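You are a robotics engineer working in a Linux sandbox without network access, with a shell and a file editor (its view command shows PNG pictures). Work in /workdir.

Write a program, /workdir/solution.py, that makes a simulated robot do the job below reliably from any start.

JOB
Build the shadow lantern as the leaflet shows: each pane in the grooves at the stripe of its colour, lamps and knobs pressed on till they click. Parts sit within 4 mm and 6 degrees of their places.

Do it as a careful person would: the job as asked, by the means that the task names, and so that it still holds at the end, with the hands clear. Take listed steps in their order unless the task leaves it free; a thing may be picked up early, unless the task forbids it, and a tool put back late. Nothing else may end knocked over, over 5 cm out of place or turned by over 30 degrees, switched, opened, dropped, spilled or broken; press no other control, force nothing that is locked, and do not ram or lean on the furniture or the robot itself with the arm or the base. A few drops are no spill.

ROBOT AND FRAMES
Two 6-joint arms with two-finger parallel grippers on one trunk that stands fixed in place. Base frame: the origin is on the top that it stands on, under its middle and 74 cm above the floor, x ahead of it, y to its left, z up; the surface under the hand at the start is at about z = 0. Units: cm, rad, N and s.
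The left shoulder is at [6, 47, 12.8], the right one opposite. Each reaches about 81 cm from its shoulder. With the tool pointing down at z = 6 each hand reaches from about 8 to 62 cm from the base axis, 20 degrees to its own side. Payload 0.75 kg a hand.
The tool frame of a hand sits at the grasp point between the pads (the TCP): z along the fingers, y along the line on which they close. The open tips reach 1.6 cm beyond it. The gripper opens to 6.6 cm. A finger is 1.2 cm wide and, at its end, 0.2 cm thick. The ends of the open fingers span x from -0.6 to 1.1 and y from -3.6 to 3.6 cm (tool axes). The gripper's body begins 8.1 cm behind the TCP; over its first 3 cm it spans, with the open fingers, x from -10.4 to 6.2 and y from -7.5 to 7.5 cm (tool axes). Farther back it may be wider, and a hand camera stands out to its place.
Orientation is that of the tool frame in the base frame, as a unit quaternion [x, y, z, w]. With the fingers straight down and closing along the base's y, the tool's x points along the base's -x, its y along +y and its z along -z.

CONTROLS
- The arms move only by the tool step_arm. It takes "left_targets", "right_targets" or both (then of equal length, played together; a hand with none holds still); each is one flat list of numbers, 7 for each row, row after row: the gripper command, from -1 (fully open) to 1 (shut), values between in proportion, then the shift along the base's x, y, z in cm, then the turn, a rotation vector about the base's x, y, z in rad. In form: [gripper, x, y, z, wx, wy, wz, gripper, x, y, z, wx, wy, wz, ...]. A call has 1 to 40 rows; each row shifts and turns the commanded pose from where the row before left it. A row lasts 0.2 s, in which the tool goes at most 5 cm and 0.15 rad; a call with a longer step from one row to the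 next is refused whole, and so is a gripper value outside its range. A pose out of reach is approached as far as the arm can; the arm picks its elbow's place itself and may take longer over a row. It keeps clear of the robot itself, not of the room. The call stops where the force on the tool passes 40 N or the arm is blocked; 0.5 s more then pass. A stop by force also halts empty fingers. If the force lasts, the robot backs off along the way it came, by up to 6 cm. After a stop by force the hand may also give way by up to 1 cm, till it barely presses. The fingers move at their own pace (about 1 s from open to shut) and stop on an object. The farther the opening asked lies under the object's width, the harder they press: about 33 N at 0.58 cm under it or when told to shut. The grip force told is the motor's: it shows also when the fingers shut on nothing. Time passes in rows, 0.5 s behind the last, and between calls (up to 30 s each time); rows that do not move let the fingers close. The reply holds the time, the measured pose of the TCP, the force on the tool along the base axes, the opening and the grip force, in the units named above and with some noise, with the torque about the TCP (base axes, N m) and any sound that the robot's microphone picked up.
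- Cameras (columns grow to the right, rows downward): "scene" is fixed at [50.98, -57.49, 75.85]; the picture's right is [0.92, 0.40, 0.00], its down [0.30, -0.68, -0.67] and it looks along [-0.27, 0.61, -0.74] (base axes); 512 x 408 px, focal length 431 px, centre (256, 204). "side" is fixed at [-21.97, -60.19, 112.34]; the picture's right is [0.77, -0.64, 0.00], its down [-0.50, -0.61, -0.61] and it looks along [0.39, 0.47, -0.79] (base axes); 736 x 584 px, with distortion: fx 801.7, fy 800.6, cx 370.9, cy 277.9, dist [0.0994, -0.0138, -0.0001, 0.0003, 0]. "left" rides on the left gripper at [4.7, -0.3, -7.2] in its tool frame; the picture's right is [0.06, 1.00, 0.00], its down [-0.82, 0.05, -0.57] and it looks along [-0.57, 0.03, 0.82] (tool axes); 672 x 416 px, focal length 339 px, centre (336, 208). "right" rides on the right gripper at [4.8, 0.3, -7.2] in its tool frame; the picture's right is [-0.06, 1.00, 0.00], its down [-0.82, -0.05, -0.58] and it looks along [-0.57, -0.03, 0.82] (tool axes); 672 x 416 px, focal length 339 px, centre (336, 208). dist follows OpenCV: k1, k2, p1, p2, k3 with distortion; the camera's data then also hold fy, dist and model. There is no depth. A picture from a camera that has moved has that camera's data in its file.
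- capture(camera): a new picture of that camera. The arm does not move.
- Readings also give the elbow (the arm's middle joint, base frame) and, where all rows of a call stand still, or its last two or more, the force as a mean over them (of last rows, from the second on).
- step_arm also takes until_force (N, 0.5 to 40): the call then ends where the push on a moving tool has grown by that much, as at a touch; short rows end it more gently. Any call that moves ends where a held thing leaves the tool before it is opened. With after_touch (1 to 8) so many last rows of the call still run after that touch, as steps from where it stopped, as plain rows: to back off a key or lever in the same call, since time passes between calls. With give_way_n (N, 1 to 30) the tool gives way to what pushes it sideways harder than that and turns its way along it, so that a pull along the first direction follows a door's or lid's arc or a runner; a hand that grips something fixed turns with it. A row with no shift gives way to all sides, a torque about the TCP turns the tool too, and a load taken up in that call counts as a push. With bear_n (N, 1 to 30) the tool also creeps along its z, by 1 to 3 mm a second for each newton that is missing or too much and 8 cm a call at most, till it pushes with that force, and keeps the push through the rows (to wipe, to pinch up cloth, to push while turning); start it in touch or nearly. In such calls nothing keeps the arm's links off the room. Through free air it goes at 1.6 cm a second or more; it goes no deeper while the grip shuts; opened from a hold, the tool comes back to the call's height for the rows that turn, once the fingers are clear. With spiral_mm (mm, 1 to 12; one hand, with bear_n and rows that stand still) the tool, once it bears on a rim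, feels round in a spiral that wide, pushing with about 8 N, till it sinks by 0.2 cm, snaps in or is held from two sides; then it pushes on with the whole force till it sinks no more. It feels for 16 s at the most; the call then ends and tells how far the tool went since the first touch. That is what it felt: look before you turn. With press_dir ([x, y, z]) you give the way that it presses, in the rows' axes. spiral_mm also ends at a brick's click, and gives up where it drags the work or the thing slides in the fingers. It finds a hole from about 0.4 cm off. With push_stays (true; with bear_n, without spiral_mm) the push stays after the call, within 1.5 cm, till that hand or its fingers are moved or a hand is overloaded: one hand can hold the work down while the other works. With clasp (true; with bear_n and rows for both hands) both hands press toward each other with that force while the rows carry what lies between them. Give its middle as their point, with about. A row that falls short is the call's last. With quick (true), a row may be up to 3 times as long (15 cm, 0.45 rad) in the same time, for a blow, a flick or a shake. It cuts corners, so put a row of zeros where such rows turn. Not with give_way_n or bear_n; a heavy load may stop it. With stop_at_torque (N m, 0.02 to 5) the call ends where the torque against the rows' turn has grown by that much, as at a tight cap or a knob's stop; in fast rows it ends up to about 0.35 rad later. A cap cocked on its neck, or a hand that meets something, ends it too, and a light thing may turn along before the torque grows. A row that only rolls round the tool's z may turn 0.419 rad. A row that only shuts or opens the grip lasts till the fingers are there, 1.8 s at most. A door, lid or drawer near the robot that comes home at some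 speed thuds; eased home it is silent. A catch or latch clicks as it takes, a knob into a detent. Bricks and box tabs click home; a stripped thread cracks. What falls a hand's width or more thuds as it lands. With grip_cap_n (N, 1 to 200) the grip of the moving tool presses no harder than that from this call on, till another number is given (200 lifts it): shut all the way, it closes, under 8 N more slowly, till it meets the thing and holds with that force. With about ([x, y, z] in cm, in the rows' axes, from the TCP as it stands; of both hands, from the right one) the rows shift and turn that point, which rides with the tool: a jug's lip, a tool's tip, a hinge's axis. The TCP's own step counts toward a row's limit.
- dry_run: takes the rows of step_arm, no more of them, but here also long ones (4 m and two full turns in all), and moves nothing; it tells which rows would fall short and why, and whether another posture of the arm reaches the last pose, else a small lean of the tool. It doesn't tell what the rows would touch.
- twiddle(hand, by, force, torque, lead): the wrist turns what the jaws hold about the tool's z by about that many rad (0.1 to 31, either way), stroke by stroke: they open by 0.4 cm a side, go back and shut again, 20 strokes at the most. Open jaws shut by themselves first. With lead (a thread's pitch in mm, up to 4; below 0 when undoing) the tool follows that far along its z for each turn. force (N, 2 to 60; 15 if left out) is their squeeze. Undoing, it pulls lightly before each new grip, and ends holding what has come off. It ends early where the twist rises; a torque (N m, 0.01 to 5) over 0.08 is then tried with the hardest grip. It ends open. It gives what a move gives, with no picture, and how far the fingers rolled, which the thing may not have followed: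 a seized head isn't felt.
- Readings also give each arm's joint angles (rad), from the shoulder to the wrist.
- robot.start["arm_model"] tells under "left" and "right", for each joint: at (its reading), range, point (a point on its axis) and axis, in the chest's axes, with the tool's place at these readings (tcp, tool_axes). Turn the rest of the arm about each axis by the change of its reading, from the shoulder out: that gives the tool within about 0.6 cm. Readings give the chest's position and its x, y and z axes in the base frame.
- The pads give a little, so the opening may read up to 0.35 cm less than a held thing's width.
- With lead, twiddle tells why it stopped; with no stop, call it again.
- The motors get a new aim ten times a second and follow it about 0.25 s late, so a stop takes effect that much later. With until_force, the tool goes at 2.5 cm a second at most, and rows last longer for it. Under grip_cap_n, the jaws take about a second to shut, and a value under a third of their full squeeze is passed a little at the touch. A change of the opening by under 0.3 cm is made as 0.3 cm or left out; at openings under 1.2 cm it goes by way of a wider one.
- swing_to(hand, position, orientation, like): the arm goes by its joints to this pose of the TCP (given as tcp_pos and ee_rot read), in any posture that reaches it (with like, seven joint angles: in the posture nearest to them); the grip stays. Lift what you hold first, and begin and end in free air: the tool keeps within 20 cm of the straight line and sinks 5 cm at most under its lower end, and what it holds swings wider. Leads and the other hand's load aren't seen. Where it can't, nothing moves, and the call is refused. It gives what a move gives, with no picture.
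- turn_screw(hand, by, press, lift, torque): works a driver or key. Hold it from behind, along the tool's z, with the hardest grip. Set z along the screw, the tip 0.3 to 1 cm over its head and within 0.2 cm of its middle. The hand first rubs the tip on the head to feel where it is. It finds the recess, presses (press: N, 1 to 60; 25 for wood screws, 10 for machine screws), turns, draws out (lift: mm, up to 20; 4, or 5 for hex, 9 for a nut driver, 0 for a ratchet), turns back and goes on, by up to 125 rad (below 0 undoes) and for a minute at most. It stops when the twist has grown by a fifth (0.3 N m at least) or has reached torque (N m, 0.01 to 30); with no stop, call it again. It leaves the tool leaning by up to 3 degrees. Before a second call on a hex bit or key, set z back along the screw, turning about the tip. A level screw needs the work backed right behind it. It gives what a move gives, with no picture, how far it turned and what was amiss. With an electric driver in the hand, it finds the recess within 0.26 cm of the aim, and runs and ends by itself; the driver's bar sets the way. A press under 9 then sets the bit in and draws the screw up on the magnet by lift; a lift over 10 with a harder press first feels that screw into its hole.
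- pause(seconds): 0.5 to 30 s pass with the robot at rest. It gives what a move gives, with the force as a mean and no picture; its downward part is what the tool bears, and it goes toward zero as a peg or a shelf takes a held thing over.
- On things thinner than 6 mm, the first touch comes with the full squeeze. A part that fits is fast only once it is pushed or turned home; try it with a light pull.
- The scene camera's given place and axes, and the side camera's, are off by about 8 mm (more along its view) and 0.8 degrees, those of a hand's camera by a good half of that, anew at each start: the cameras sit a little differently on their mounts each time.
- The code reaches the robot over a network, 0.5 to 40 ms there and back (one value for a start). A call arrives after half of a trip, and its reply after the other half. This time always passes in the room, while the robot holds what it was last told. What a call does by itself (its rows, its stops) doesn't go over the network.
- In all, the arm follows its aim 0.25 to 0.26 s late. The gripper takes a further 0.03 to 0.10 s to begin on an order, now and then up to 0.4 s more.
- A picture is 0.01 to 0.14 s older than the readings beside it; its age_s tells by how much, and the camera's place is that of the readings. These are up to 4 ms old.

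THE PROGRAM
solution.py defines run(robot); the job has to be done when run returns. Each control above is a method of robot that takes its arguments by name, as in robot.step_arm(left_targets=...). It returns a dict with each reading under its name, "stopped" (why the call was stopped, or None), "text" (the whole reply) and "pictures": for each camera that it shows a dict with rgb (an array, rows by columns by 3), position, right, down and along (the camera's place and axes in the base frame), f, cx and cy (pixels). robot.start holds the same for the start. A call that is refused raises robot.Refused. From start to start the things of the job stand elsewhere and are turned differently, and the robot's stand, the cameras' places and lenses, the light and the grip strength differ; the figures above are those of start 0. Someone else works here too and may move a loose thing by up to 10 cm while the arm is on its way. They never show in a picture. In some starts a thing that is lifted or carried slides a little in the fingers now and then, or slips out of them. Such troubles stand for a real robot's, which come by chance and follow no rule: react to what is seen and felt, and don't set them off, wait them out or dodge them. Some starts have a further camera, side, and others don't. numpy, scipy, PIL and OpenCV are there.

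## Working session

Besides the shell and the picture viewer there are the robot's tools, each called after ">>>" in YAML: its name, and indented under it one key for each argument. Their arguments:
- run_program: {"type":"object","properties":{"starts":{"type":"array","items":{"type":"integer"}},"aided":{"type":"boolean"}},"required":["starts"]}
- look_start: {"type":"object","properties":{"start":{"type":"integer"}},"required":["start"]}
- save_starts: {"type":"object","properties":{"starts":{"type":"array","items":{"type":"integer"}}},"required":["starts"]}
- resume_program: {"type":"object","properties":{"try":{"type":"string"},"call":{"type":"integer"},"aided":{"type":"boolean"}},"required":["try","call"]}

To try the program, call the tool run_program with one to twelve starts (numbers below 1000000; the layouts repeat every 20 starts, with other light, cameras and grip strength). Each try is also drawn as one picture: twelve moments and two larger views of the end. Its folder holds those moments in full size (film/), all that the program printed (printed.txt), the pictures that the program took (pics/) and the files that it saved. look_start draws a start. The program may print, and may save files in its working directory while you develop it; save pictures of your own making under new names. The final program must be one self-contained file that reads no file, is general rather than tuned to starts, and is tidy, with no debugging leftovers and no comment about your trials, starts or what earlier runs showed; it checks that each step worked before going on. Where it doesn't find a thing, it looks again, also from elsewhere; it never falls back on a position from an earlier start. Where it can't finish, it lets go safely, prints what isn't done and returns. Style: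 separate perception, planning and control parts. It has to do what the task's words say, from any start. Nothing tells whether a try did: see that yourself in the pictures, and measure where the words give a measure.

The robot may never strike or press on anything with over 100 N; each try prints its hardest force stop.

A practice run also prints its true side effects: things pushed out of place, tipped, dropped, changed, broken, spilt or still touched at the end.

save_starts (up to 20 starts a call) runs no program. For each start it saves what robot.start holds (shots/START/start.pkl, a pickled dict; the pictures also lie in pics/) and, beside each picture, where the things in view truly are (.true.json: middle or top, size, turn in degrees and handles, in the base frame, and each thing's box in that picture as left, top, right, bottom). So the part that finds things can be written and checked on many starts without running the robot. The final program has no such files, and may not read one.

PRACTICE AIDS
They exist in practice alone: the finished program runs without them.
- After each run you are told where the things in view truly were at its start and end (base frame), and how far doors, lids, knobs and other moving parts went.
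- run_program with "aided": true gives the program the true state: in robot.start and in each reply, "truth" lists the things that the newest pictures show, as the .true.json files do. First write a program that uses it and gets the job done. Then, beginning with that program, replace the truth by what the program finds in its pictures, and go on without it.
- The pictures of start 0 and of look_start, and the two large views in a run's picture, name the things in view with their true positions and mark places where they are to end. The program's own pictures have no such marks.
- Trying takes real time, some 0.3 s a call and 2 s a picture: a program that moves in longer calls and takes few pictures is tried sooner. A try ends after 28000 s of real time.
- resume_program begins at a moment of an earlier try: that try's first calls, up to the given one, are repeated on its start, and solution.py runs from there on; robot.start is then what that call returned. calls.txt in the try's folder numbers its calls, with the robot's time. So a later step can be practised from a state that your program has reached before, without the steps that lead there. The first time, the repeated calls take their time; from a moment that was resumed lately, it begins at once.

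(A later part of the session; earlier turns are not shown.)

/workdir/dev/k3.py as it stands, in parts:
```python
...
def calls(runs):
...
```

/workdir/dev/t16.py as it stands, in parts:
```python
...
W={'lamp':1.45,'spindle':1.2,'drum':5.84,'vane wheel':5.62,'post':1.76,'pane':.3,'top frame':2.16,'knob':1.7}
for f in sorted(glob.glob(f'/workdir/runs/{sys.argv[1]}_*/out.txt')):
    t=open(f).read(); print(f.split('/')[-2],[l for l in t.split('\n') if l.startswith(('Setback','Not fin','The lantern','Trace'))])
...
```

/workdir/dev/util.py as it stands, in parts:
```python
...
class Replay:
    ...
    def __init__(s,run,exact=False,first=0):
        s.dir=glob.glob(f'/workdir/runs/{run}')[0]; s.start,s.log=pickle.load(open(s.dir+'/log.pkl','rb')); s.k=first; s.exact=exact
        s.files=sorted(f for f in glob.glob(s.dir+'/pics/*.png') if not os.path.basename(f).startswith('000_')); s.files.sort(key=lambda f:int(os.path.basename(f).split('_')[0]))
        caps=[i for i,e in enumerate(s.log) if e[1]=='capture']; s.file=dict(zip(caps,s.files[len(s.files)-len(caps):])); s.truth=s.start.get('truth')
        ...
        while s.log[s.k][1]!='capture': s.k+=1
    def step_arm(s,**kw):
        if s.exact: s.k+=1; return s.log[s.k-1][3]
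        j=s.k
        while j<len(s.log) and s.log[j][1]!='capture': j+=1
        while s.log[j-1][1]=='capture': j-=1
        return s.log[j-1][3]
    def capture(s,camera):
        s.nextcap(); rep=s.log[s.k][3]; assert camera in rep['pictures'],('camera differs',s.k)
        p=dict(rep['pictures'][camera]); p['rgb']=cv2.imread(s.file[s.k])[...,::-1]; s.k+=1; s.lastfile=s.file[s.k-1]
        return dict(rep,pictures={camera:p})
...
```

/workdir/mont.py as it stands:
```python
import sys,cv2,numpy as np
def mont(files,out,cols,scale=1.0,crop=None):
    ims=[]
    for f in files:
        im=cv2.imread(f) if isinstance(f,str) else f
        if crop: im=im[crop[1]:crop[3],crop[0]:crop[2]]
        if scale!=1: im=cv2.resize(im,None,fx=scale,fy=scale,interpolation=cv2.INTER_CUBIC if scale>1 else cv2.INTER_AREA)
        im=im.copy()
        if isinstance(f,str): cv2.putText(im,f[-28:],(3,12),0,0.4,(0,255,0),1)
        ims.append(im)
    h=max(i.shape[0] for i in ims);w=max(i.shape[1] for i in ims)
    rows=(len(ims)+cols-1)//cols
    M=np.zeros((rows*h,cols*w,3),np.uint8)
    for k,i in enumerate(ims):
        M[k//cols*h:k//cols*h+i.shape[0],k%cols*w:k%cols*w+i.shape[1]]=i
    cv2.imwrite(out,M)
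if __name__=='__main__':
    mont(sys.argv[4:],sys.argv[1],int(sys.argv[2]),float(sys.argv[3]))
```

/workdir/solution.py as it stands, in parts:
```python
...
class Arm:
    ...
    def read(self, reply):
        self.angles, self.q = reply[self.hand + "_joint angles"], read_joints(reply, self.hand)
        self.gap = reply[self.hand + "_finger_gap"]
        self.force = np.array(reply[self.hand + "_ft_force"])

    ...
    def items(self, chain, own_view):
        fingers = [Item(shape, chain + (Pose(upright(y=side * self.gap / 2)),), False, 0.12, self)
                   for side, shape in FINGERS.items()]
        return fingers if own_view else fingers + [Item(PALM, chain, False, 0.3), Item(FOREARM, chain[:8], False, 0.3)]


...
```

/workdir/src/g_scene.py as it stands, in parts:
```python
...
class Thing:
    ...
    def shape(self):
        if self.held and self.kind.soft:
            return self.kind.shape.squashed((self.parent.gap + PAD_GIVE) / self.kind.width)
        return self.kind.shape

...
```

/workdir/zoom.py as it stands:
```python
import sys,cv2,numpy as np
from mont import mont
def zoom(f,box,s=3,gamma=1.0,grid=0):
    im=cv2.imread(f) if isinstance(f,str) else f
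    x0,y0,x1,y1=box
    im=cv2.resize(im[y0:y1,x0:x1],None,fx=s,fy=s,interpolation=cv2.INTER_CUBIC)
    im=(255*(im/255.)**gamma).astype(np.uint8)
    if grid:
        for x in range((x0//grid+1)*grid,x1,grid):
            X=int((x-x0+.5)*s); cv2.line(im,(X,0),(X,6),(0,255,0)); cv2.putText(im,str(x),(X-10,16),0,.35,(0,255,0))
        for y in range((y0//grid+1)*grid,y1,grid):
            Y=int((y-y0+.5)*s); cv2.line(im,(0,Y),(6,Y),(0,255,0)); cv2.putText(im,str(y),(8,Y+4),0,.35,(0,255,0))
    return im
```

>>> run_program:
  starts: [920,921,922,923,924,925,926,927,928,929]

```text
start 920: the program ran to its end; ended at 1450 s after 745 calls; force stops 0; side effects: none; picture: runs/043_start920/film.png
truly, at the start (base frame, cm): lantern base middle [31.1, -4.4, 1.9], turned 171.0 degrees; bamboo spindle middle [37.0, -34.5, 7.2], turned -90.0 degrees; picture drum middle [28.0, -34.5, 3.9], turned -90.0 degrees; vane wheel middle [19.0, -33.5, 1.7], turned -90.0 degrees; lantern post middle [39.5, 25.0, 8.2], turned -90.0 degrees; lantern post middle [39.5, 20.0, 8.2], turned -90.0 degrees; lantern post middle [39.5, 15.0, 8.2], turned -90.0 degrees; lantern post middle [39.5, 10.0, 8.2], turned -90.0 degrees; red lantern pane middle [24.9, -23.0, 6.1], turned -90.0 degrees; yellow lantern pane middle [29.9, -23.0, 6.1], turned -90.0 degrees; red lantern pane middle [34.9, -23.0, 6.1], turned -90.0 degrees; yellow lantern pane middle [39.9, -23.0, 6.1], turned -90.0 degrees; lantern top frame middle [24.5, 12.8, 1.6], turned -90.0 degrees; little lamp middle [18.0, -19.0, 1.8], turned -90.0 degrees; little lamp middle [18.0, -23.5, 1.8], turned -90.0 degrees; gold knob middle [18.5, 26.0, 1.7], turned -90.0 degrees
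truly, at the end (base frame, cm): lantern base middle [31.1, -4.4, 1.9], turned 171.0 degrees; bamboo spindle middle [31.1, -4.4, 7.1], turned -35.0 degrees; picture drum middle [31.1, -4.4, 8.5], turned -59.0 degrees; vane wheel middle [31.1, -4.5, 12.5], turned -99.0 degrees; lantern post middle [27.0, 1.2, 8.1], turned 170.0 degrees; lantern post middle [36.8, -0.4, 8.1], turned -99.0 degrees; lantern post middle [25.5, -8.5, 8.1], turned -99.0 degrees; lantern post middle [35.2, -10.1, 8.1], turned 171.0 degrees; red lantern pane middle [31.9, 0.4, 7.8], turned -10.0 degrees; yellow lantern pane middle [36.0, -5.3, 7.8], turned -100.0 degrees; red lantern pane middle [30.3, -9.2, 7.8], turned 171.0 degrees; yellow lantern pane middle [26.3, -3.6, 7.8], turned -99.0 degrees; lantern top frame middle [31.1, -4.4, 13.8], turned -99.0 degrees; little lamp middle [29.4, -4.2, 4.2], turned -80.0 degrees; little lamp middle [32.8, -4.7, 4.2], turned -59.0 degrees; gold knob middle [36.8, -0.4, 15.5], turned -79.0 degrees
The lantern is built.

start 921: the program ran to its end; ended at 1325 s after 669 calls; force stops 0; side effects: none; picture: runs/043_start921/film.png
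truly, at the start (base frame, cm): lantern base middle [19.8, -4.7, 1.9], turned -4.0 degrees; bamboo spindle middle [37.0, -34.5, 7.2], turned -90.0 degrees; picture drum middle [28.0, -34.5, 3.9], turned -90.0 degrees; vane wheel middle [19.0, -33.5, 1.7], turned -90.0 degrees; lantern post middle [39.5, 25.0, 8.2], turned -90.0 degrees; lantern post middle [39.5, 20.0, 8.2], turned -90.0 degrees; lantern post middle [39.5, 15.0, 8.2], turned -90.0 degrees; lantern post middle [39.5, 10.0, 8.2], turned -90.0 degrees; red lantern pane middle [24.9, -23.0, 6.1], turned -90.0 degrees; yellow lantern pane middle [29.9, -23.0, 6.1], turned -90.0 degrees; red lantern pane middle [34.9, -23.0, 6.1], turned -90.0 degrees; yellow lantern pane middle [39.9, -23.0, 6.1], turned -90.0 degrees; lantern top frame middle [24.5, 12.8, 1.6], turned -90.0 degrees; little lamp middle [18.0, -19.0, 1.8], turned -90.0 degrees; little lamp middle [18.0, -23.5, 1.8], turned -90.0 degrees; gold knob middle [18.5, 26.0, 1.7], turned -90.0 degrees
truly, at the end (base frame, cm): lantern base middle [19.8, -4.8, 1.9], turned -4.0 degrees; bamboo spindle middle [19.8, -4.8, 7.1], turned -32.0 degrees; picture drum middle [19.9, -4.7, 8.5], turned -33.0 degrees; vane wheel middle [19.8, -4.7, 12.5], turned 7.0 degrees; lantern post middle [24.4, -10.0, 8.1], turned 177.0 degrees; lantern post middle [15.2, 0.4, 8.1], turned 176.0 degrees; lantern post middle [25.0, -0.2, 8.1], turned -94.0 degrees; lantern post middle [14.6, -9.4, 8.1], turned -93.0 degrees; red lantern pane middle [20.2, 0.1, 7.8], turned 176.0 degrees; yellow lantern pane middle [24.7, -5.1, 7.8], turned -94.0 degrees; red lantern pane middle [19.5, -9.7, 7.8], turned 176.0 degrees; yellow lantern pane middle [15.0, -4.5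, 7.8], turned -94.0 degrees; lantern top frame middle [19.8, -4.8, 13.8], turned -94.0 degrees; little lamp middle [21.6, -4.9, 4.2], turned -53.0 degrees; little lamp middle [18.1, -4.7, 4.2], turned -73.0 degrees; gold knob middle [15.3, 0.4, 15.5], turned -114.0 degrees
The lantern is built.

start 922: the program ran to its end; ended at 1316 s after 679 calls; force stops 0; side effects: none; picture: runs/043_start922/film.png
truly, at the start (base frame, cm): lantern base middle [25.2, -3.9, 1.9], turned -95.0 degrees; bamboo spindle middle [37.0, -34.5, 7.2], turned -90.0 degrees; picture drum middle [28.0, -34.5, 3.9], turned -90.0 degrees; vane wheel middle [19.0, -33.5, 1.7], turned -90.0 degrees; lantern post middle [39.5, 25.0, 8.2], turned -90.0 degrees; lantern post middle [39.5, 20.0, 8.2], turned -90.0 degrees; lantern post middle [39.5, 15.0, 8.2], turned -90.0 degrees; lantern post middle [39.5, 10.0, 8.2], turned -90.0 degrees; red lantern pane middle [24.9, -23.0, 6.1], turned -90.0 degrees; yellow lantern pane middle [29.9, -23.0, 6.1], turned -90.0 degrees; red lantern pane middle [34.9, -23.0, 6.1], turned -90.0 degrees; yellow lantern pane middle [39.9, -23.0, 6.1], turned -90.0 degrees; lantern top frame middle [24.5, 12.8, 1.6], turned -90.0 degrees; little lamp middle [18.0, -19.0, 1.8], turned -90.0 degrees; little lamp middle [18.0, -23.5, 1.8], turned -90.0 degrees; gold knob middle [18.5, 26.0, 1.7], turned -90.0 degrees
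truly, at the end (base frame, cm): lantern base middle [25.2, -3.9, 1.9], turned -95.0 degrees; bamboo spindle middle [25.2, -3.9, 7.1], turned -42.0 degrees; picture drum middle [25.3, -3.9, 8.5], turned -65.0 degrees; vane wheel middle [25.2, -3.8, 12.5], turned -105.0 degrees; lantern post middle [29.7, -9.2, 8.1], turned 175.0 degrees; lantern post middle [20.8, 1.4, 8.1], turned 175.0 degrees; lantern post middle [30.5, 0.5, 8.1], turned -95.0 degrees; lantern post middle [19.9, -8.4, 8.1], turned -95.0 degrees; red lantern pane middle [30.1, -4.4, 7.8], turned -95.0 degrees; yellow lantern pane middle [25.6, 1.0, 7.8], turned 175.0 degrees; red lantern pane middle [20.3, -3.5, 7.8], turned -95.0 degrees; yellow lantern pane middle [24.8, -8.7, 7.8], turned 175.0 degrees; lantern top frame middle [25.3, -3.9, 13.8], turned -5.0 degrees; little lamp middle [25.4, -2.1, 4.2], turned -44.0 degrees; little lamp middle [25.1, -5.6, 4.2], turned -45.0 degrees; gold knob middle [20.8, 1.3, 15.5], turned -100.0 degrees
The lantern is built.

start 923: the program ran to its end; ended at 1380 s after 710 calls; force stops 0; side effects: none; picture: runs/043_start923/film.png
truly, at the start (base frame, cm): lantern base middle [36.1, -0.7, 1.9], turned 0.0 degrees; bamboo spindle middle [41.7, -31.2, 7.2], turned -91.0 degrees; picture drum middle [32.7, -31.1, 3.9], turned -91.0 degrees; vane wheel middle [23.7, -30.0, 1.7], turned -91.0 degrees; lantern post middle [44.5, 30.0, 8.2], turned -90.0 degrees; lantern post middle [44.5, 25.0, 8.2], turned -90.0 degrees; lantern post middle [44.5, 20.0, 8.2], turned -90.0 degrees; lantern post middle [44.5, 15.0, 8.2], turned -90.0 degrees; red lantern pane middle [29.8, -19.6, 6.1], turned -91.0 degrees; yellow lantern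 pane middle [34.8, -19.6, 6.1], turned -91.0 degrees; red lantern pane middle [39.8, -19.7, 6.1], turned -91.0 degrees; yellow lantern pane middle [44.8, -19.7, 6.1], turned -91.0 degrees; lantern top frame middle [29.5, 17.8, 1.6], turned -90.0 degrees; little lamp middle [22.9, -15.5, 1.8], turned -91.0 degrees; little lamp middle [22.9, -20.0, 1.8], turned -91.0 degrees; gold knob middle [23.5, 31.0, 1.7], turned -90.0 degrees
truly, at the end (base frame, cm): lantern base middle [36.1, -0.7, 1.9], turned 0.0 degrees; bamboo spindle middle [36.1, -0.7, 7.1], turned -49.0 degrees; picture drum middle [36.1, -0.7, 8.5], turned -70.0 degrees; vane wheel middle [36.1, -0.7, 12.5], turned -71.0 degrees; lantern post middle [41.0, -5.6, 8.1], turned 180.0 degrees; lantern post middle [31.2, -5.6, 8.1], turned 180.0 degrees; lantern post middle [41.0, 4.2, 8.1], turned 180.0 degrees; lantern post middle [31.2, 4.2, 8.1], turned 180.0 degrees; red lantern pane middle [36.1, 4.2, 7.8], turned 0.0 degrees; yellow lantern pane middle [31.3, -0.7, 7.8], turned -90.0 degrees; red lantern pane middle [36.2, -5.6, 7.8], turned 180.0 degrees; yellow lantern pane middle [41.1, -0.7, 7.8], turned -90.0 degrees; lantern top frame middle [36.1, -0.8, 13.8], turned 0.0 degrees; little lamp middle [37.8, -0.7, 4.2], turned -50.0 degrees; little lamp middle [34.3, -0.7, 4.2], turned -71.0 degrees; gold knob middle [41.0, -5.6, 15.5], turned 149.0 degrees
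Setback: the red pane does not seem to sit right.
The lantern is built.

start 924: the program ran to its end; ended at 1396 s after 709 calls; force stops 0; side effects: none; picture: runs/043_start924/film.png
truly, at the start (base frame, cm): lantern base middle [19.1, -6.3, 1.9], turned -92.0 degrees; bamboo spindle middle [37.0, -34.5, 7.2], turned -90.0 degrees; picture drum middle [28.0, -34.5, 3.9], turned -90.0 degrees; vane wheel middle [19.0, -33.5, 1.7], turned -90.0 degrees; lantern post middle [39.5, 25.0, 8.2], turned -90.0 degrees; lantern post middle [39.5, 20.0, 8.2], turned -90.0 degrees; lantern post middle [39.5, 15.0, 8.2], turned -90.0 degrees; lantern post middle [39.5, 10.0, 8.2], turned -90.0 degrees; red lantern pane middle [24.9, -23.0, 6.1], turned -90.0 degrees; yellow lantern pane middle [29.9, -23.0, 6.1], turned -90.0 degrees; red lantern pane middle [34.9, -23.0, 6.1], turned -90.0 degrees; yellow lantern pane middle [39.9, -23.0, 6.1], turned -90.0 degrees; lantern top frame middle [24.5, 12.8, 1.6], turned -90.0 degrees; little lamp middle [18.0, -19.0, 1.8], turned -90.0 degrees; little lamp middle [18.0, -23.5, 1.8], turned -90.0 degrees; gold knob middle [18.5, 26.0, 1.7], turned -90.0 degrees
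truly, at the end (base frame, cm): lantern base middle [19.1, -6.3, 1.9], turned -92.0 degrees; bamboo spindle middle [19.2, -6.3, 7.1], turned -37.0 degrees; picture drum middle [19.1, -6.3, 8.5], turned -61.0 degrees; vane wheel middle [19.1, -6.3, 12.5], turned -97.0 degrees; lantern post middle [23.8, -11.4, 8.1], turned 178.0 degrees; lantern post middle [14.5, -1.3, 8.1], turned 178.0 degrees; lantern post middle [24.2, -1.6, 8.1], turned -92.0 degrees; lantern post middle [14.1, -11.1, 8.1], turned -92.0 degrees; red lantern pane middle [24.0, -6.5, 7.8], turned -92.0 degrees; yellow lantern pane middle [19.3, -1.4, 7.8], turned 178.0 degrees; red lantern pane middle [14.3, -6.2, 7.8], turned -92.0 degrees; yellow lantern pane middle [19.0, -11.2, 7.8], turned 178.0 degrees; lantern top frame middle [19.1, -6.4, 13.8], turned -92.0 degrees; little lamp middle [19.2, -4.6, 4.2], turned -42.0 degrees; little lamp middle [19.1, -8.1, 4.2], turned -42.0 degrees; gold knob middle [14.5, -1.3, 15.5], turned -102.0 degrees
Setback: the left arm was stopped (stopped in row 7 (left hand): the held thing left the tool; the commanded pose is now the measured one).
The lantern is built.

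start 925: the program ran to its end; ended at 1399 s after 710 calls; force stops 0; side effects: none; picture: runs/043_start925/film.png
truly, at the start (base frame, cm): lantern base middle [20.4, -4.9, 1.9], turned -89.0 degrees; bamboo spindle middle [37.1, -34.8, 7.2], turned -89.0 degrees; picture drum middle [28.1, -35.0, 3.9], turned -89.0 degrees; vane wheel middle [19.1, -34.1, 1.7], turned -89.0 degrees; lantern post middle [39.5, 25.0, 8.2], turned -90.0 degrees; lantern post middle [39.5, 20.0, 8.2], turned -90.0 degrees; lantern post middle [39.5, 15.0, 8.2], turned -90.0 degrees; lantern post middle [39.5, 10.0, 8.2], turned -90.0 degrees; red lantern pane middle [24.8, -23.5, 6.1], turned -89.0 degrees; yellow lantern pane middle [29.8, -23.4, 6.1], turned -89.0 degrees; red lantern pane middle [34.8, -23.3, 6.1], turned -89.0 degrees; yellow lantern pane middle [39.8, -23.2, 6.1], turned -89.0 degrees; lantern top frame middle [24.5, 12.8, 1.6], turned -90.0 degrees; little lamp middle [17.8, -19.7, 1.8], turned -89.0 degrees; little lamp middle [17.9, -24.2, 1.8], turned -89.0 degrees; gold knob middle [18.5, 26.0, 1.7], turned -90.0 degrees
truly, at the end (base frame, cm): lantern base middle [20.4, -4.9, 1.9], turned -89.0 degrees; bamboo spindle middle [20.4, -4.9, 7.1], turned -37.0 degrees; picture drum middle [20.5, -4.9, 8.5], turned -57.0 degrees; vane wheel middle [20.5, -4.9, 12.5], turned 3.0 degrees; lantern post middle [25.5, -9.7, 8.1], turned -178.0 degrees; lantern post middle [15.4, -0.1, 8.1], turned -178.0 degrees; lantern post middle [25.2, 0.1, 8.1], turned -89.0 degrees; lantern post middle [15.7, -9.9, 8.1], turned -89.0 degrees; red lantern pane middle [25.4, -4.8, 7.8], turned -89.0 degrees; yellow lantern pane middle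 [20.3, 0.1, 7.8], turned -179.0 degrees; red lantern pane middle [15.6, -5.0, 7.8], turned -88.0 degrees; yellow lantern pane middle [20.6, -9.8, 7.8], turned -179.0 degrees; lantern top frame middle [20.5, -4.9, 13.8], turned -89.0 degrees; little lamp middle [20.4, -3.1, 4.2], turned -37.0 degrees; little lamp middle [20.5, -6.6, 4.2], turned -38.0 degrees; gold knob middle [15.7, -9.9, 15.5], turned -118.0 degrees
The lantern is built.

start 926: the program ran to its end; ended at 1361 s after 673 calls; force stops 0; side effects: none; picture: runs/043_start926/film.png
truly, at the start (base frame, cm): lantern base middle [30.9, -5.6, 1.9], turned -178.0 degrees; bamboo spindle middle [42.0, -34.5, 7.2], turned -90.0 degrees; picture drum middle [33.0, -34.5, 3.9], turned -90.0 degrees; vane wheel middle [24.0, -33.5, 1.7], turned -90.0 degrees; lantern post middle [44.5, 25.0, 8.2], turned -90.0 degrees; lantern post middle [44.5, 20.0, 8.2], turned -90.0 degrees; lantern post middle [44.5, 15.0, 8.2], turned -90.0 degrees; lantern post middle [44.5, 10.0, 8.2], turned -90.0 degrees; red lantern pane middle [29.9, -23.0, 6.1], turned -90.0 degrees; yellow lantern pane middle [34.9, -23.0, 6.1], turned -90.0 degrees; red lantern pane middle [39.9, -23.0, 6.1], turned -90.0 degrees; yellow lantern pane middle [44.9, -23.0, 6.1], turned -90.0 degrees; lantern top frame middle [29.5, 12.8, 1.6], turned -90.0 degrees; little lamp middle [23.0, -19.0, 1.8], turned -90.0 degrees; little lamp middle [23.0, -23.5, 1.8], turned -90.0 degrees; gold knob middle [23.5, 26.0, 1.7], turned -90.0 degrees
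truly, at the end (base frame, cm): lantern base middle [30.9, -5.6, 1.9], turned -178.0 degrees; bamboo spindle middle [30.9, -5.6, 7.1], turned -47.0 degrees; picture drum middle [30.9, -5.5, 8.5], turned -49.0 degrees; vane wheel middle [30.9, -5.5, 12.5], turned -8.0 degrees; lantern post middle [36.0, -10.4, 8.1], turned -178.0 degrees; lantern post middle [35.7, -0.5, 8.1], turned -178.0 degrees; lantern post middle [26.2, -10.6, 8.1], turned -88.0 degrees; lantern post middle [25.9, -0.8, 8.1], turned -178.0 degrees; red lantern pane middle [30.8, -0.7, 7.8], turned -178.0 degrees; yellow lantern pane middle [35.9, -5.5, 7.8], turned -88.0 degrees; red lantern pane middle [31.1, -10.4, 7.8], turned -178.0 degrees; yellow lantern pane middle [26.1, -5.8, 7.8], turned -88.0 degrees; lantern top frame middle [30.9, -5.6, 13.8], turned 2.0 degrees; little lamp middle [29.2, -5.6, 4.2], turned -68.0 degrees; little lamp middle [32.7, -5.5, 4.2], turned -48.0 degrees; gold knob middle [35.7, -0.5, 15.5], turned -89.0 degrees
The lantern is built.

start 927: the program ran to its end; ended at 1353 s after 699 calls; force stops 0; side effects: none; picture: runs/043_start927/film.png
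truly, at the start (base frame, cm): lantern base middle [25.9, -4.1, 1.9], turned -85.0 degrees; bamboo spindle middle [37.0, -34.5, 7.2], turned -90.0 degrees; picture drum middle [28.0, -34.5, 3.9], turned -90.0 degrees; vane wheel middle [19.0, -33.5, 1.7], turned -90.0 degrees; lantern post middle [39.5, 25.0, 8.2], turned -90.0 degrees; lantern post middle [39.5, 20.0, 8.2], turned -90.0 degrees; lantern post middle [39.5, 15.0, 8.2], turned -90.0 degrees; lantern post middle [39.5, 10.0, 8.2], turned -90.0 degrees; red lantern pane middle [24.9, -23.0, 6.1], turned -90.0 degrees; yellow lantern pane middle [29.9, -23.0, 6.1], turned -90.0 degrees; red lantern pane middle [34.9, -23.0, 6.1], turned -90.0 degrees; yellow lantern pane middle [39.9, -23.0, 6.1], turned -90.0 degrees; lantern top frame middle [24.5, 12.8, 1.6], turned -90.0 degrees; little lamp middle [18.0, -19.0, 1.8], turned -90.0 degrees; little lamp middle [18.0, -23.5, 1.8], turned -90.0 degrees; gold knob middle [18.5, 26.0, 1.7], turned -90.0 degrees
truly, at the end (base frame, cm): lantern base middle [25.8, -4.2, 1.9], turned -85.0 degrees; bamboo spindle middle [25.9, -4.2, 7.1], turned -54.0 degrees; picture drum middle [25.8, -4.3, 8.5], turned -56.0 degrees; vane wheel middle [25.8, -4.3, 12.5], turned 4.0 degrees; lantern post middle [31.1, -8.7, 8.1], turned -175.0 degrees; lantern post middle [21.4, -9.5, 8.1], turned -176.0 degrees; lantern post middle [20.6, 0.2, 8.1], turned -175.0 degrees; lantern post middle [30.4, 1.0, 8.1], turned -85.0 degrees; red lantern pane middle [30.8, -3.8, 7.8], turned -85.0 degrees; yellow lantern pane middle [25.4, 0.6, 7.8], turned -175.0 degrees; red lantern pane middle [21.0, -4.7, 7.8], turned -85.0 degrees; yellow lantern pane middle [26.2, -9.2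, 7.8], turned -175.0 degrees; lantern top frame middle [25.8, -4.3, 13.8], turned -85.0 degrees; little lamp middle [26.0, -6.0, 4.2], turned -35.0 degrees; little lamp middle [25.7, -2.5, 4.2], turned -35.0 degrees; gold knob middle [20.6, 0.2, 15.5], turned -89.0 degrees
Setback: the left arm was stopped (stopped in row 7 (left hand): the held thing left the tool; the commanded pose is now the measured one).
The lantern is built.

start 928: the program ran to its end; ended at 1349 s after 697 calls; force stops 0; side effects: none; picture: runs/043_start928/film.png
truly, at the start (base frame, cm): lantern base middle [30.6, 0.2, 1.9], turned -8.0 degrees; bamboo spindle middle [42.0, -29.5, 7.2], turned -90.0 degrees; picture drum middle [33.0, -29.5, 3.9], turned -90.0 degrees; vane wheel middle [24.0, -28.5, 1.7], turned -90.0 degrees; lantern post middle [44.5, 30.0, 8.2], turned -90.0 degrees; lantern post middle [44.5, 25.0, 8.2], turned -90.0 degrees; lantern post middle [44.5, 20.0, 8.2], turned -90.0 degrees; lantern post middle [44.5, 15.0, 8.2], turned -90.0 degrees; red lantern pane middle [29.9, -18.0, 6.1], turned -90.0 degrees; yellow lantern pane middle [34.9, -18.0, 6.1], turned -90.0 degrees; red lantern pane middle [39.9, -18.0, 6.1], turned -90.0 degrees; yellow lantern pane middle [44.9, -18.0, 6.1], turned -90.0 degrees; lantern top frame middle [29.5, 17.8, 1.6], turned -90.0 degrees; little lamp middle [23.0, -14.0, 1.8], turned -90.0 degrees; little lamp middle [23.0, -18.5, 1.8], turned -90.0 degrees; gold knob middle [23.5, 31.0, 1.7], turned -90.0 degrees
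truly, at the end (base frame, cm): lantern base middle [30.6, 0.1, 1.9], turned -8.0 degrees; bamboo spindle middle [30.6, 0.1, 7.1], turned -55.0 degrees; picture drum middle [30.5, 0.1, 8.5], turned -76.0 degrees; vane wheel middle [30.6, 0.2, 12.5], turned -37.0 degrees; lantern post middle [34.9, -5.4, 8.1], turned 172.0 degrees; lantern post middle [26.4, 5.6, 8.1], turned 172.0 degrees; lantern post middle [36.1, 4.3, 8.1], turned -97.0 degrees; lantern post middle [25.1, -4.1, 8.1], turned -97.0 degrees; red lantern pane middle [31.2, 5.0, 7.8], turned -7.0 degrees; yellow lantern pane middle [35.5, -0.6, 7.8], turned -97.0 degrees; red lantern pane middle [30.0, -4.7, 7.8], turned 173.0 degrees; yellow lantern pane middle [25.7, 0.7, 7.8], turned -97.0 degrees; lantern top frame middle [30.7, 0.1, 13.8], turned -97.0 degrees; little lamp middle [28.9, 0.3, 4.2], turned -77.0 degrees; little lamp middle [32.3, -0.1, 4.2], turned -58.0 degrees; gold knob middle [25.1, -4.1, 15.5], turned -116.0 degrees
The lantern is built.

start 929: the program ran to its end; ended at 1393 s after 701 calls; force stops 0; side effects: none; picture: runs/043_start929/film.png
truly, at the start (base frame, cm): lantern base middle [24.5, -5.0, 1.9], turned -8.0 degrees; bamboo spindle middle [42.0, -34.5, 7.2], turned -90.0 degrees; picture drum middle [33.0, -34.5, 3.9], turned -90.0 degrees; vane wheel middle [24.0, -33.5, 1.7], turned -90.0 degrees; lantern post middle [44.5, 25.0, 8.2], turned -90.0 degrees; lantern post middle [44.5, 20.0, 8.2], turned -90.0 degrees; lantern post middle [44.5, 15.0, 8.2], turned -90.0 degrees; lantern post middle [44.5, 10.0, 8.2], turned -90.0 degrees; red lantern pane middle [29.9, -23.0, 6.1], turned -90.0 degrees; yellow lantern pane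 middle [34.9, -23.0, 6.1], turned -90.0 degrees; red lantern pane middle [39.9, -23.0, 6.1], turned -90.0 degrees; yellow lantern pane middle [44.9, -23.0, 6.1], turned -90.0 degrees; lantern top frame middle [29.5, 12.8, 1.6], turned -90.0 degrees; little lamp middle [23.0, -19.0, 1.8], turned -90.0 degrees; little lamp middle [23.0, -23.5, 1.8], turned -90.0 degrees; gold knob middle [23.5, 26.0, 1.7], turned -90.0 degrees
truly, at the end (base frame, cm): lantern base middle [24.5, -5.0, 1.9], turned -8.0 degrees; bamboo spindle middle [24.5, -5.0, 7.1], turned -36.0 degrees; picture drum middle [24.5, -5.0, 8.5], turned -38.0 degrees; vane wheel middle [24.6, -5.0, 12.5], turned 3.0 degrees; lantern post middle [28.7, -10.5, 8.1], turned 172.0 degrees; lantern post middle [18.9, -9.2, 8.1], turned 172.0 degrees; lantern post middle [30.1, -0.8, 8.1], turned -98.0 degrees; lantern post middle [20.4, 0.5, 8.1], turned 172.0 degrees; red lantern pane middle [25.3, -0.1, 7.8], turned 172.0 degrees; yellow lantern pane middle [29.4, -5.6, 7.8], turned -98.0 degrees; red lantern pane middle [23.8, -9.8, 7.8], turned 172.0 degrees; yellow lantern pane middle [19.6, -4.4, 7.8], turned -98.0 degrees; lantern top frame middle [24.5, -5.0, 13.8], turned -98.0 degrees; little lamp middle [26.2, -5.2, 4.2], turned -58.0 degrees; little lamp middle [22.8, -4.8, 4.2], turned -76.0 degrees; gold knob middle [30.1, -0.8, 15.5], turned -117.0 degrees
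Setback: the right arm was stopped (out of reach).
The lantern is built.
```

```bash
cd /workdir; cat > dev/ends.py <<'EOF'
from util import *
ims=[]
for d in sorted(glob.glob(f'/workdir/runs/{sys.argv[1]}_*')):
    f=sorted(glob.glob(d+'/film/*.png'))[-1]; im=cv2.imread(f); h,w=im.shape[:2]
    im=cv2.resize(im[int(h*.14):int(h*.86),int(w*.2):int(w*.9)],(440,360),interpolation=cv2.INTER_CUBIC); cv2.putText(im,d[-3:],(5,20),0,.7,(255,255,255),2); ims.append(im)
mont(ims,'v/a.png',4)
EOF
dev/p dev/ends.py 043; for s in 924 927; do echo $s; grep -n swing_to runs/043_start$s/calls.txt; done; grep -n swing_to runs/043_start929/calls.txt
```

```text
924
1:1 0.8 s swing_to
3:3 5.8 s swing_to
522:522 1045.0 s swing_to
927
1:1 0.8 s swing_to
3:3 5.9 s swing_to
274:274 573.2 s swing_to
520:520 1019.0 s swing_to
1:1 0.8 s swing_to
3:3 5.9 s swing_to
600:600 1212.3 s swing_to
```

View /workdir/v/a.png

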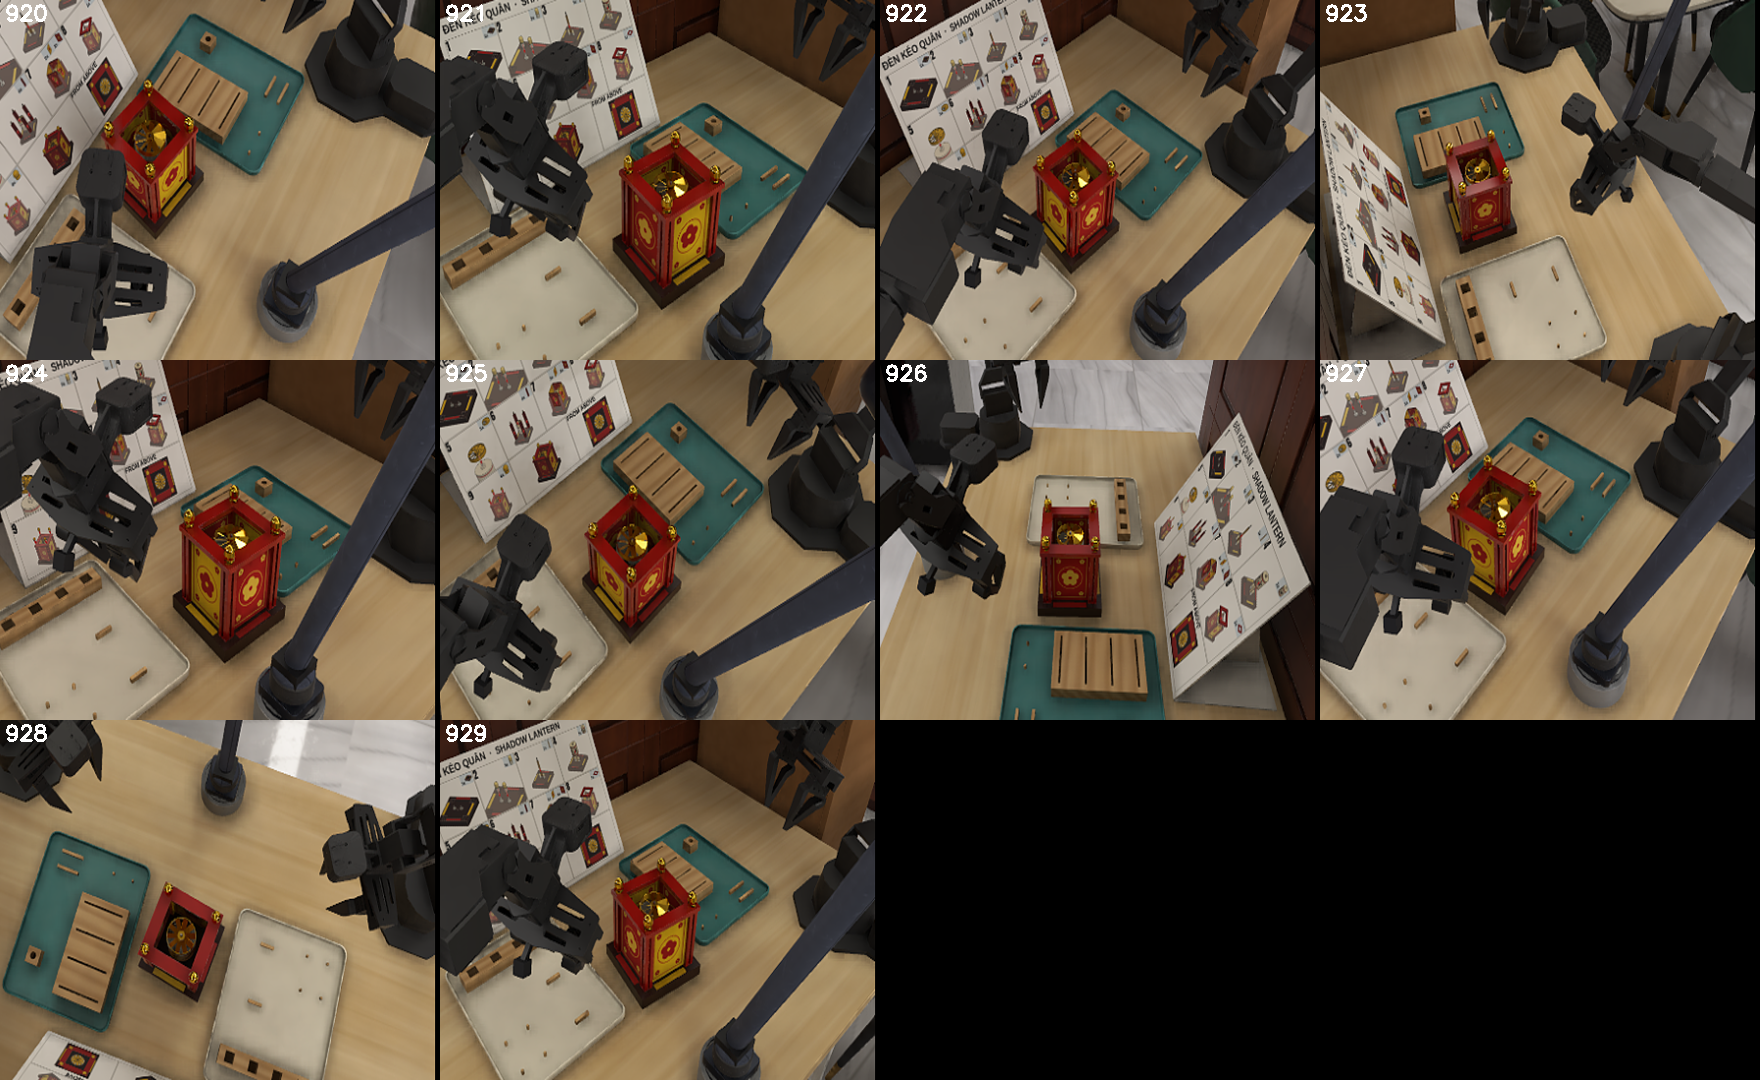

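```bash
cd /workdir && for d in runs/043_*; do echo "$d: $(cat $d/printed.txt | tr '\n' '|' | cut -c1-500)"; done; for s in "924 505 535" "927 255 285" "927 503 530" "929 588 606"; do set -- $s; echo; echo $1; sed -n "$2,$3p" runs/043_start$1/calls.txt | sed 's/step_arm/st/;s/capture/CAP/;s/ s / /' | tr '\n' ';'; done
cat > dev/around.py <<'EOF'
# around.py RUN CALL before after : the pictures around a call of a final-build try
from util import *
d=f'/workdir/runs/{sys.argv[1]}'; c,nb,na=map(int,sys.argv[2:5])
caps=[int(l.split()[0]) for l in open(d+'/calls.txt') if 'capture' in l]
files=sorted((f for f in glob.glob(d+'/pics/*.png') if not os.path.basename(f).startswith('000_')),key=lambda f:int(os.path.basename(f).split('_')[0]))[-len(caps):]
k=sum(x<c for x in caps); ims=[]
for n,f in list(zip(caps,files))[k-nb:k+na]:
    im=cv2.imread(f); cv2.putText(im,f'{sys.argv[1][-3:]} call {n} {f.split("_")[-1][:-4]}',(5,20),0,.7,(0,255,0),2); ims.append(im)
mont(ims,sys.argv[5],3,.8)
EOF
dev/p dev/around.py 043_start924 522 4 2 v/a.png; dev/p dev/around.py 043_start927 520 4 2 v/b.png; dev/p dev/around.py 043_start927 274 4 2 v/c.png
```

```text
runs/043_start920: The lantern is built.|
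runs/043_start921: The lantern is built.|
runs/043_start922: The lantern is built.|
runs/043_start923: Setback: the red pane does not seem to sit right.|The lantern is built.|
runs/043_start924: Setback: the left arm was stopped (stopped in row 7 (left hand): the held thing left the tool; the commanded pose is now the measured one).|The lantern is built.|
runs/043_start925: The lantern is built.|
runs/043_start926: The lantern is built.|
runs/043_start927: Setback: the left arm was stopped (stopped in row 7 (left hand): the held thing left the tool; the commanded pose is now the measured one).|The lantern is built.|
runs/043_start928: The lantern is built.|
runs/043_start929: Setback: the right arm was stopped (out of reach).|The lantern is built.|

924
505 1015.3 st;506 1017.4 st;507 1017.4 CAP;508 1017.5 CAP;509 1023.5 st;510 1024.8 st;511 1029.3 st;512 1030.4 st;513 1030.4 CAP;514 1032.8 st;515 1034.9 st;516 1036.0 st;517 1037.9 st;518 1037.9 CAP;519 1041.4 st;520 1042.9 st;521 1044.2 st;522 1045.0 swing_to;523 1047.7 st;524 1048.4 st;525 1049.9 st;526 1052.8 st;527 1052.8 CAP;528 1056.6 st;529 1059.4 st;530 1059.4 CAP;531 1062.4 st;532 1064.3 st;533 1067.2 st;534 1068.3 st;535 1068.3 CAP;
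927
255 535.7 st;256 535.8 CAP;257 544.5 st;258 544.5 CAP;259 547.0 st;260 548.3 st;261 549.5 st;262 550.6 st;263 551.9 st;264 553.2 st;265 554.7 st;266 556.3 st;267 557.4 st;268 559.5 st;269 561.6 st;270 561.6 CAP;271 561.7 CAP;272 568.6 st;273 572.4 st;274 573.2 swing_to;275 575.9 st;276 579.5 st;277 580.4 st;278 580.4 CAP;279 582.4 st;280 584.5 st;281 585.6 st;282 587.8 st;283 587.8 CAP;284 590.5 st;285 590.6 CAP;
927
503 989.2 st;504 989.2 CAP;505 989.3 CAP;506 995.1 st;507 996.4 st;508 1002.0 st;509 1003.1 st;510 1003.1 CAP;511 1005.6 st;512 1007.7 st;513 1008.6 st;514 1010.2 st;515 1011.8 st;516 1012.9 st;517 1015.0 st;518 1016.9 st;519 1018.3 st;520 1019.0 swing_to;521 1021.8 st;522 1022.5 st;523 1023.6 st;524 1026.3 st;525 1026.3 CAP;526 1030.5 st;527 1033.5 st;528 1033.5 CAP;529 1036.5 st;530 1038.4 st;
929
588 1193.2 st;589 1195.6 st;590 1195.6 CAP;591 1201.2 st;592 1201.2 CAP;593 1202.9 st;594 1203.0 CAP;595 1205.2 st;596 1205.2 CAP;597 1208.5 st;598 1210.0 st;599 1211.5 st;600 1212.3 swing_to;601 1215.1 st;602 1219.2 st;603 1220.0 st;604 1222.9 st;605 1223.0 CAP;606 1226.8 st;
```

View /workdir/v/a.png

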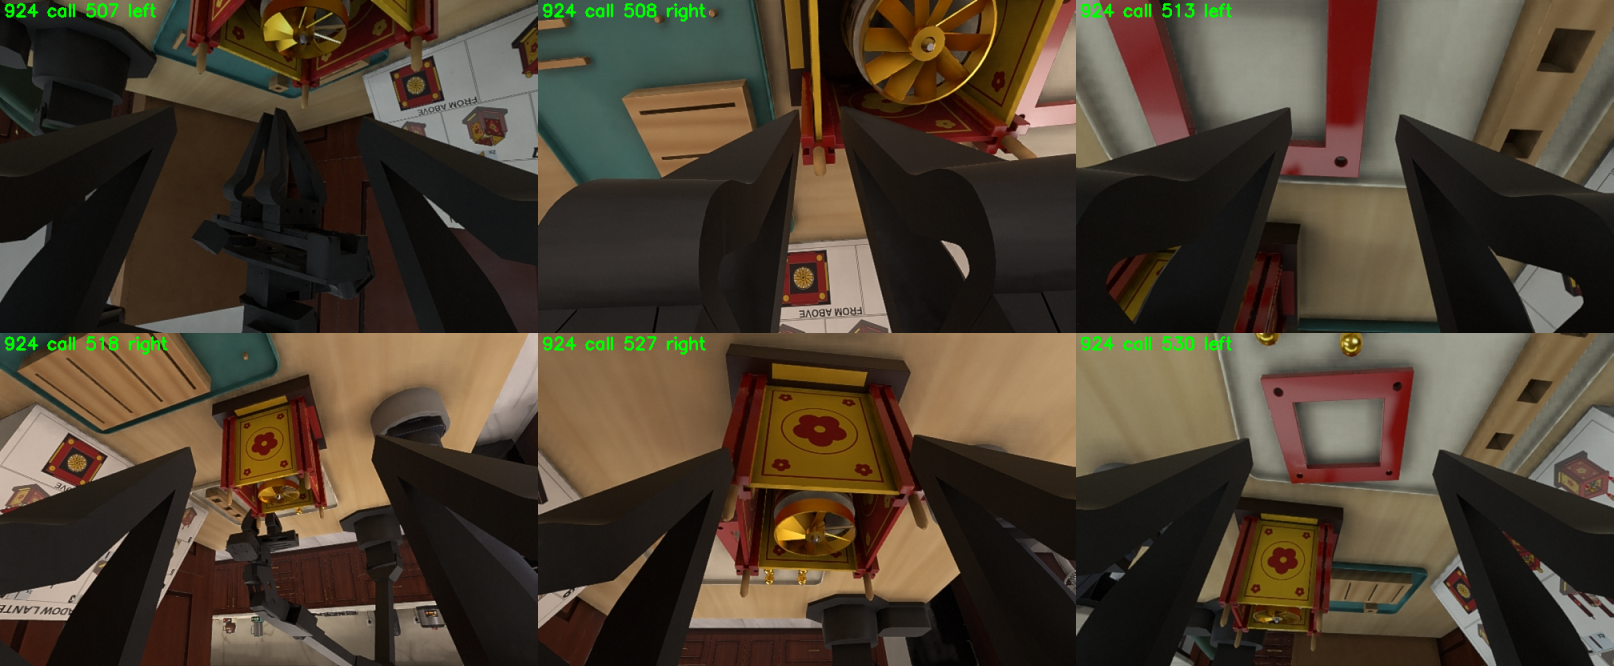

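View /workdir/v/b.png

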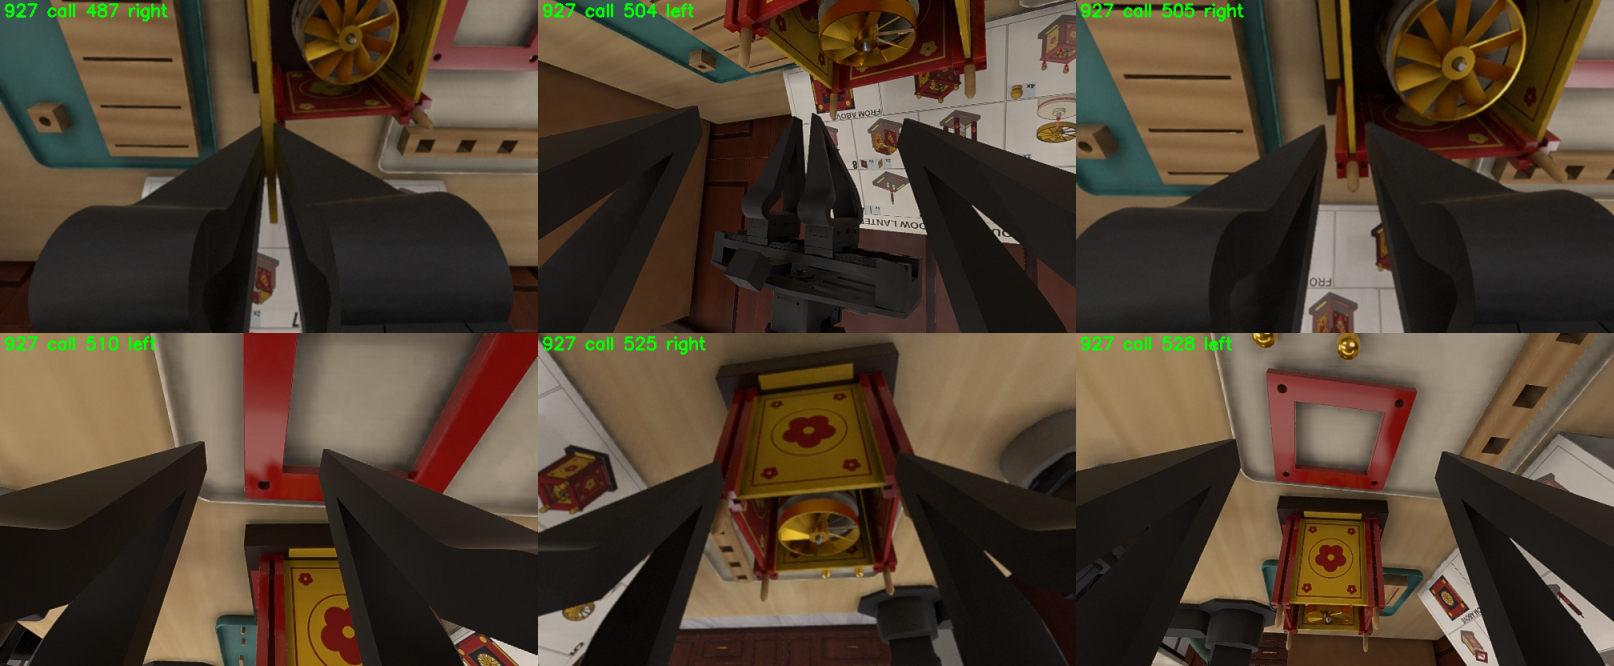

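```bash
cd /workdir && cat > dev/t17.py <<'EOF'
from util import *
rows=[]
for f in sorted(glob.glob('/workdir/runs/03[0-7]_*/out.txt')+glob.glob('/workdir/runs/04*/out.txt')):
    t=open(f).read()
    for m in re.finditer(r'top frame (left|right) tilt (\d+).*?\n(.*?)(?=== done|!!|\Z)',t,re.S):
        b=m.group(3); g=re.findall(r'gap ([\d.]+) error \[(.*?)\]',b); lk=re.findall(r'grip \[(.*?)\]',b)
        if g and lk:
            v=lambda s:[float(x) for x in s.split()]
            rows.append((f.split('/')[-2],m.group(1)[0],int(m.group(2)),len(g),float(g[-1][0]),v(g[-1][1])[2],*np.array(v(lk[0]))[[0,2,3,4]],*np.array(v(lk[-1]))[[0,2,3,4]]))
a=np.array([r[2:] for r in rows]); print(len(a),'tilt n gap errz | first look x z rx ry | last look x z rx ry')
for p in (0,10,50,90,100): print(p,np.percentile(a,p,axis=0).round(3))
for r in sorted(rows,key=lambda r:-r[7])[:8]: print(r[0],r[1],np.round(r[2:],3))
EOF
dev/p dev/t17.py
cat > dev/peek.py <<'EOF'
def run(robot):
    r = robot.start
    print({k: v for k, v in r.items() if k.startswith("left")})
    for c in ("left", "right", "scene"):
        r = robot.capture(camera=c)
        print([t for t in r["truth"] if "frame" in t["name"]])
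EOF
cp dev/peek.py solution.py
```

```text
53 tilt n gap errz | first look x z rx ry | last look x z rx ry
0 [ 0.     1.     2.06  -0.2   -0.327 -0.193 -0.011 -0.006 -0.324 -0.196 -0.011 -0.005]
10 [ 0.     1.     2.07  -0.109 -0.118 -0.06  -0.009  0.002 -0.121 -0.059 -0.009  0.004]
50 [ 5.     1.     2.08  -0.018  0.037  0.068 -0.003  0.008  0.036  0.061 -0.004  0.008]
90 [10.     1.     2.09   0.085  0.19   0.24   0.003  0.013  0.189  0.262  0.003  0.014]
100 [15.     1.     2.09   0.197  0.225  0.932  0.047  0.017  0.278  0.932  0.047  0.018]
035_start639 l [ 0.     1.     2.07  -0.103  0.03   0.932  0.047  0.01   0.03   0.932  0.047  0.01 ]
035_start637 l [ 0.     1.     2.08   0.02   0.054  0.642 -0.003  0.002  0.056  0.642 -0.003  0.003]
036_start642 l [10.     1.     2.08  -0.018  0.19   0.619 -0.01   0.014  0.19   0.63  -0.01   0.013]
034_start707 l [10.     1.     2.08   0.019  0.184  0.538  0.012  0.008  0.184  0.541  0.011  0.007]
036_start639 l [ 0.     1.     2.07  -0.2   -0.029  0.268 -0.003  0.01  -0.03   0.264 -0.003  0.011]
030_start402 l [ 5.     1.     2.09   0.001  0.137  0.244 -0.005  0.012  0.11   0.275 -0.006  0.004]
030_start410 l [ 0.     1.     2.08  -0.143  0.008  0.224  0.001  0.01  -0.05   0.213 -0.002  0.018]
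033_start615 l [10.     1.     2.08  -0.17   0.188  0.204 -0.002  0.005  0.04   0.252 -0.003  0.017]
```

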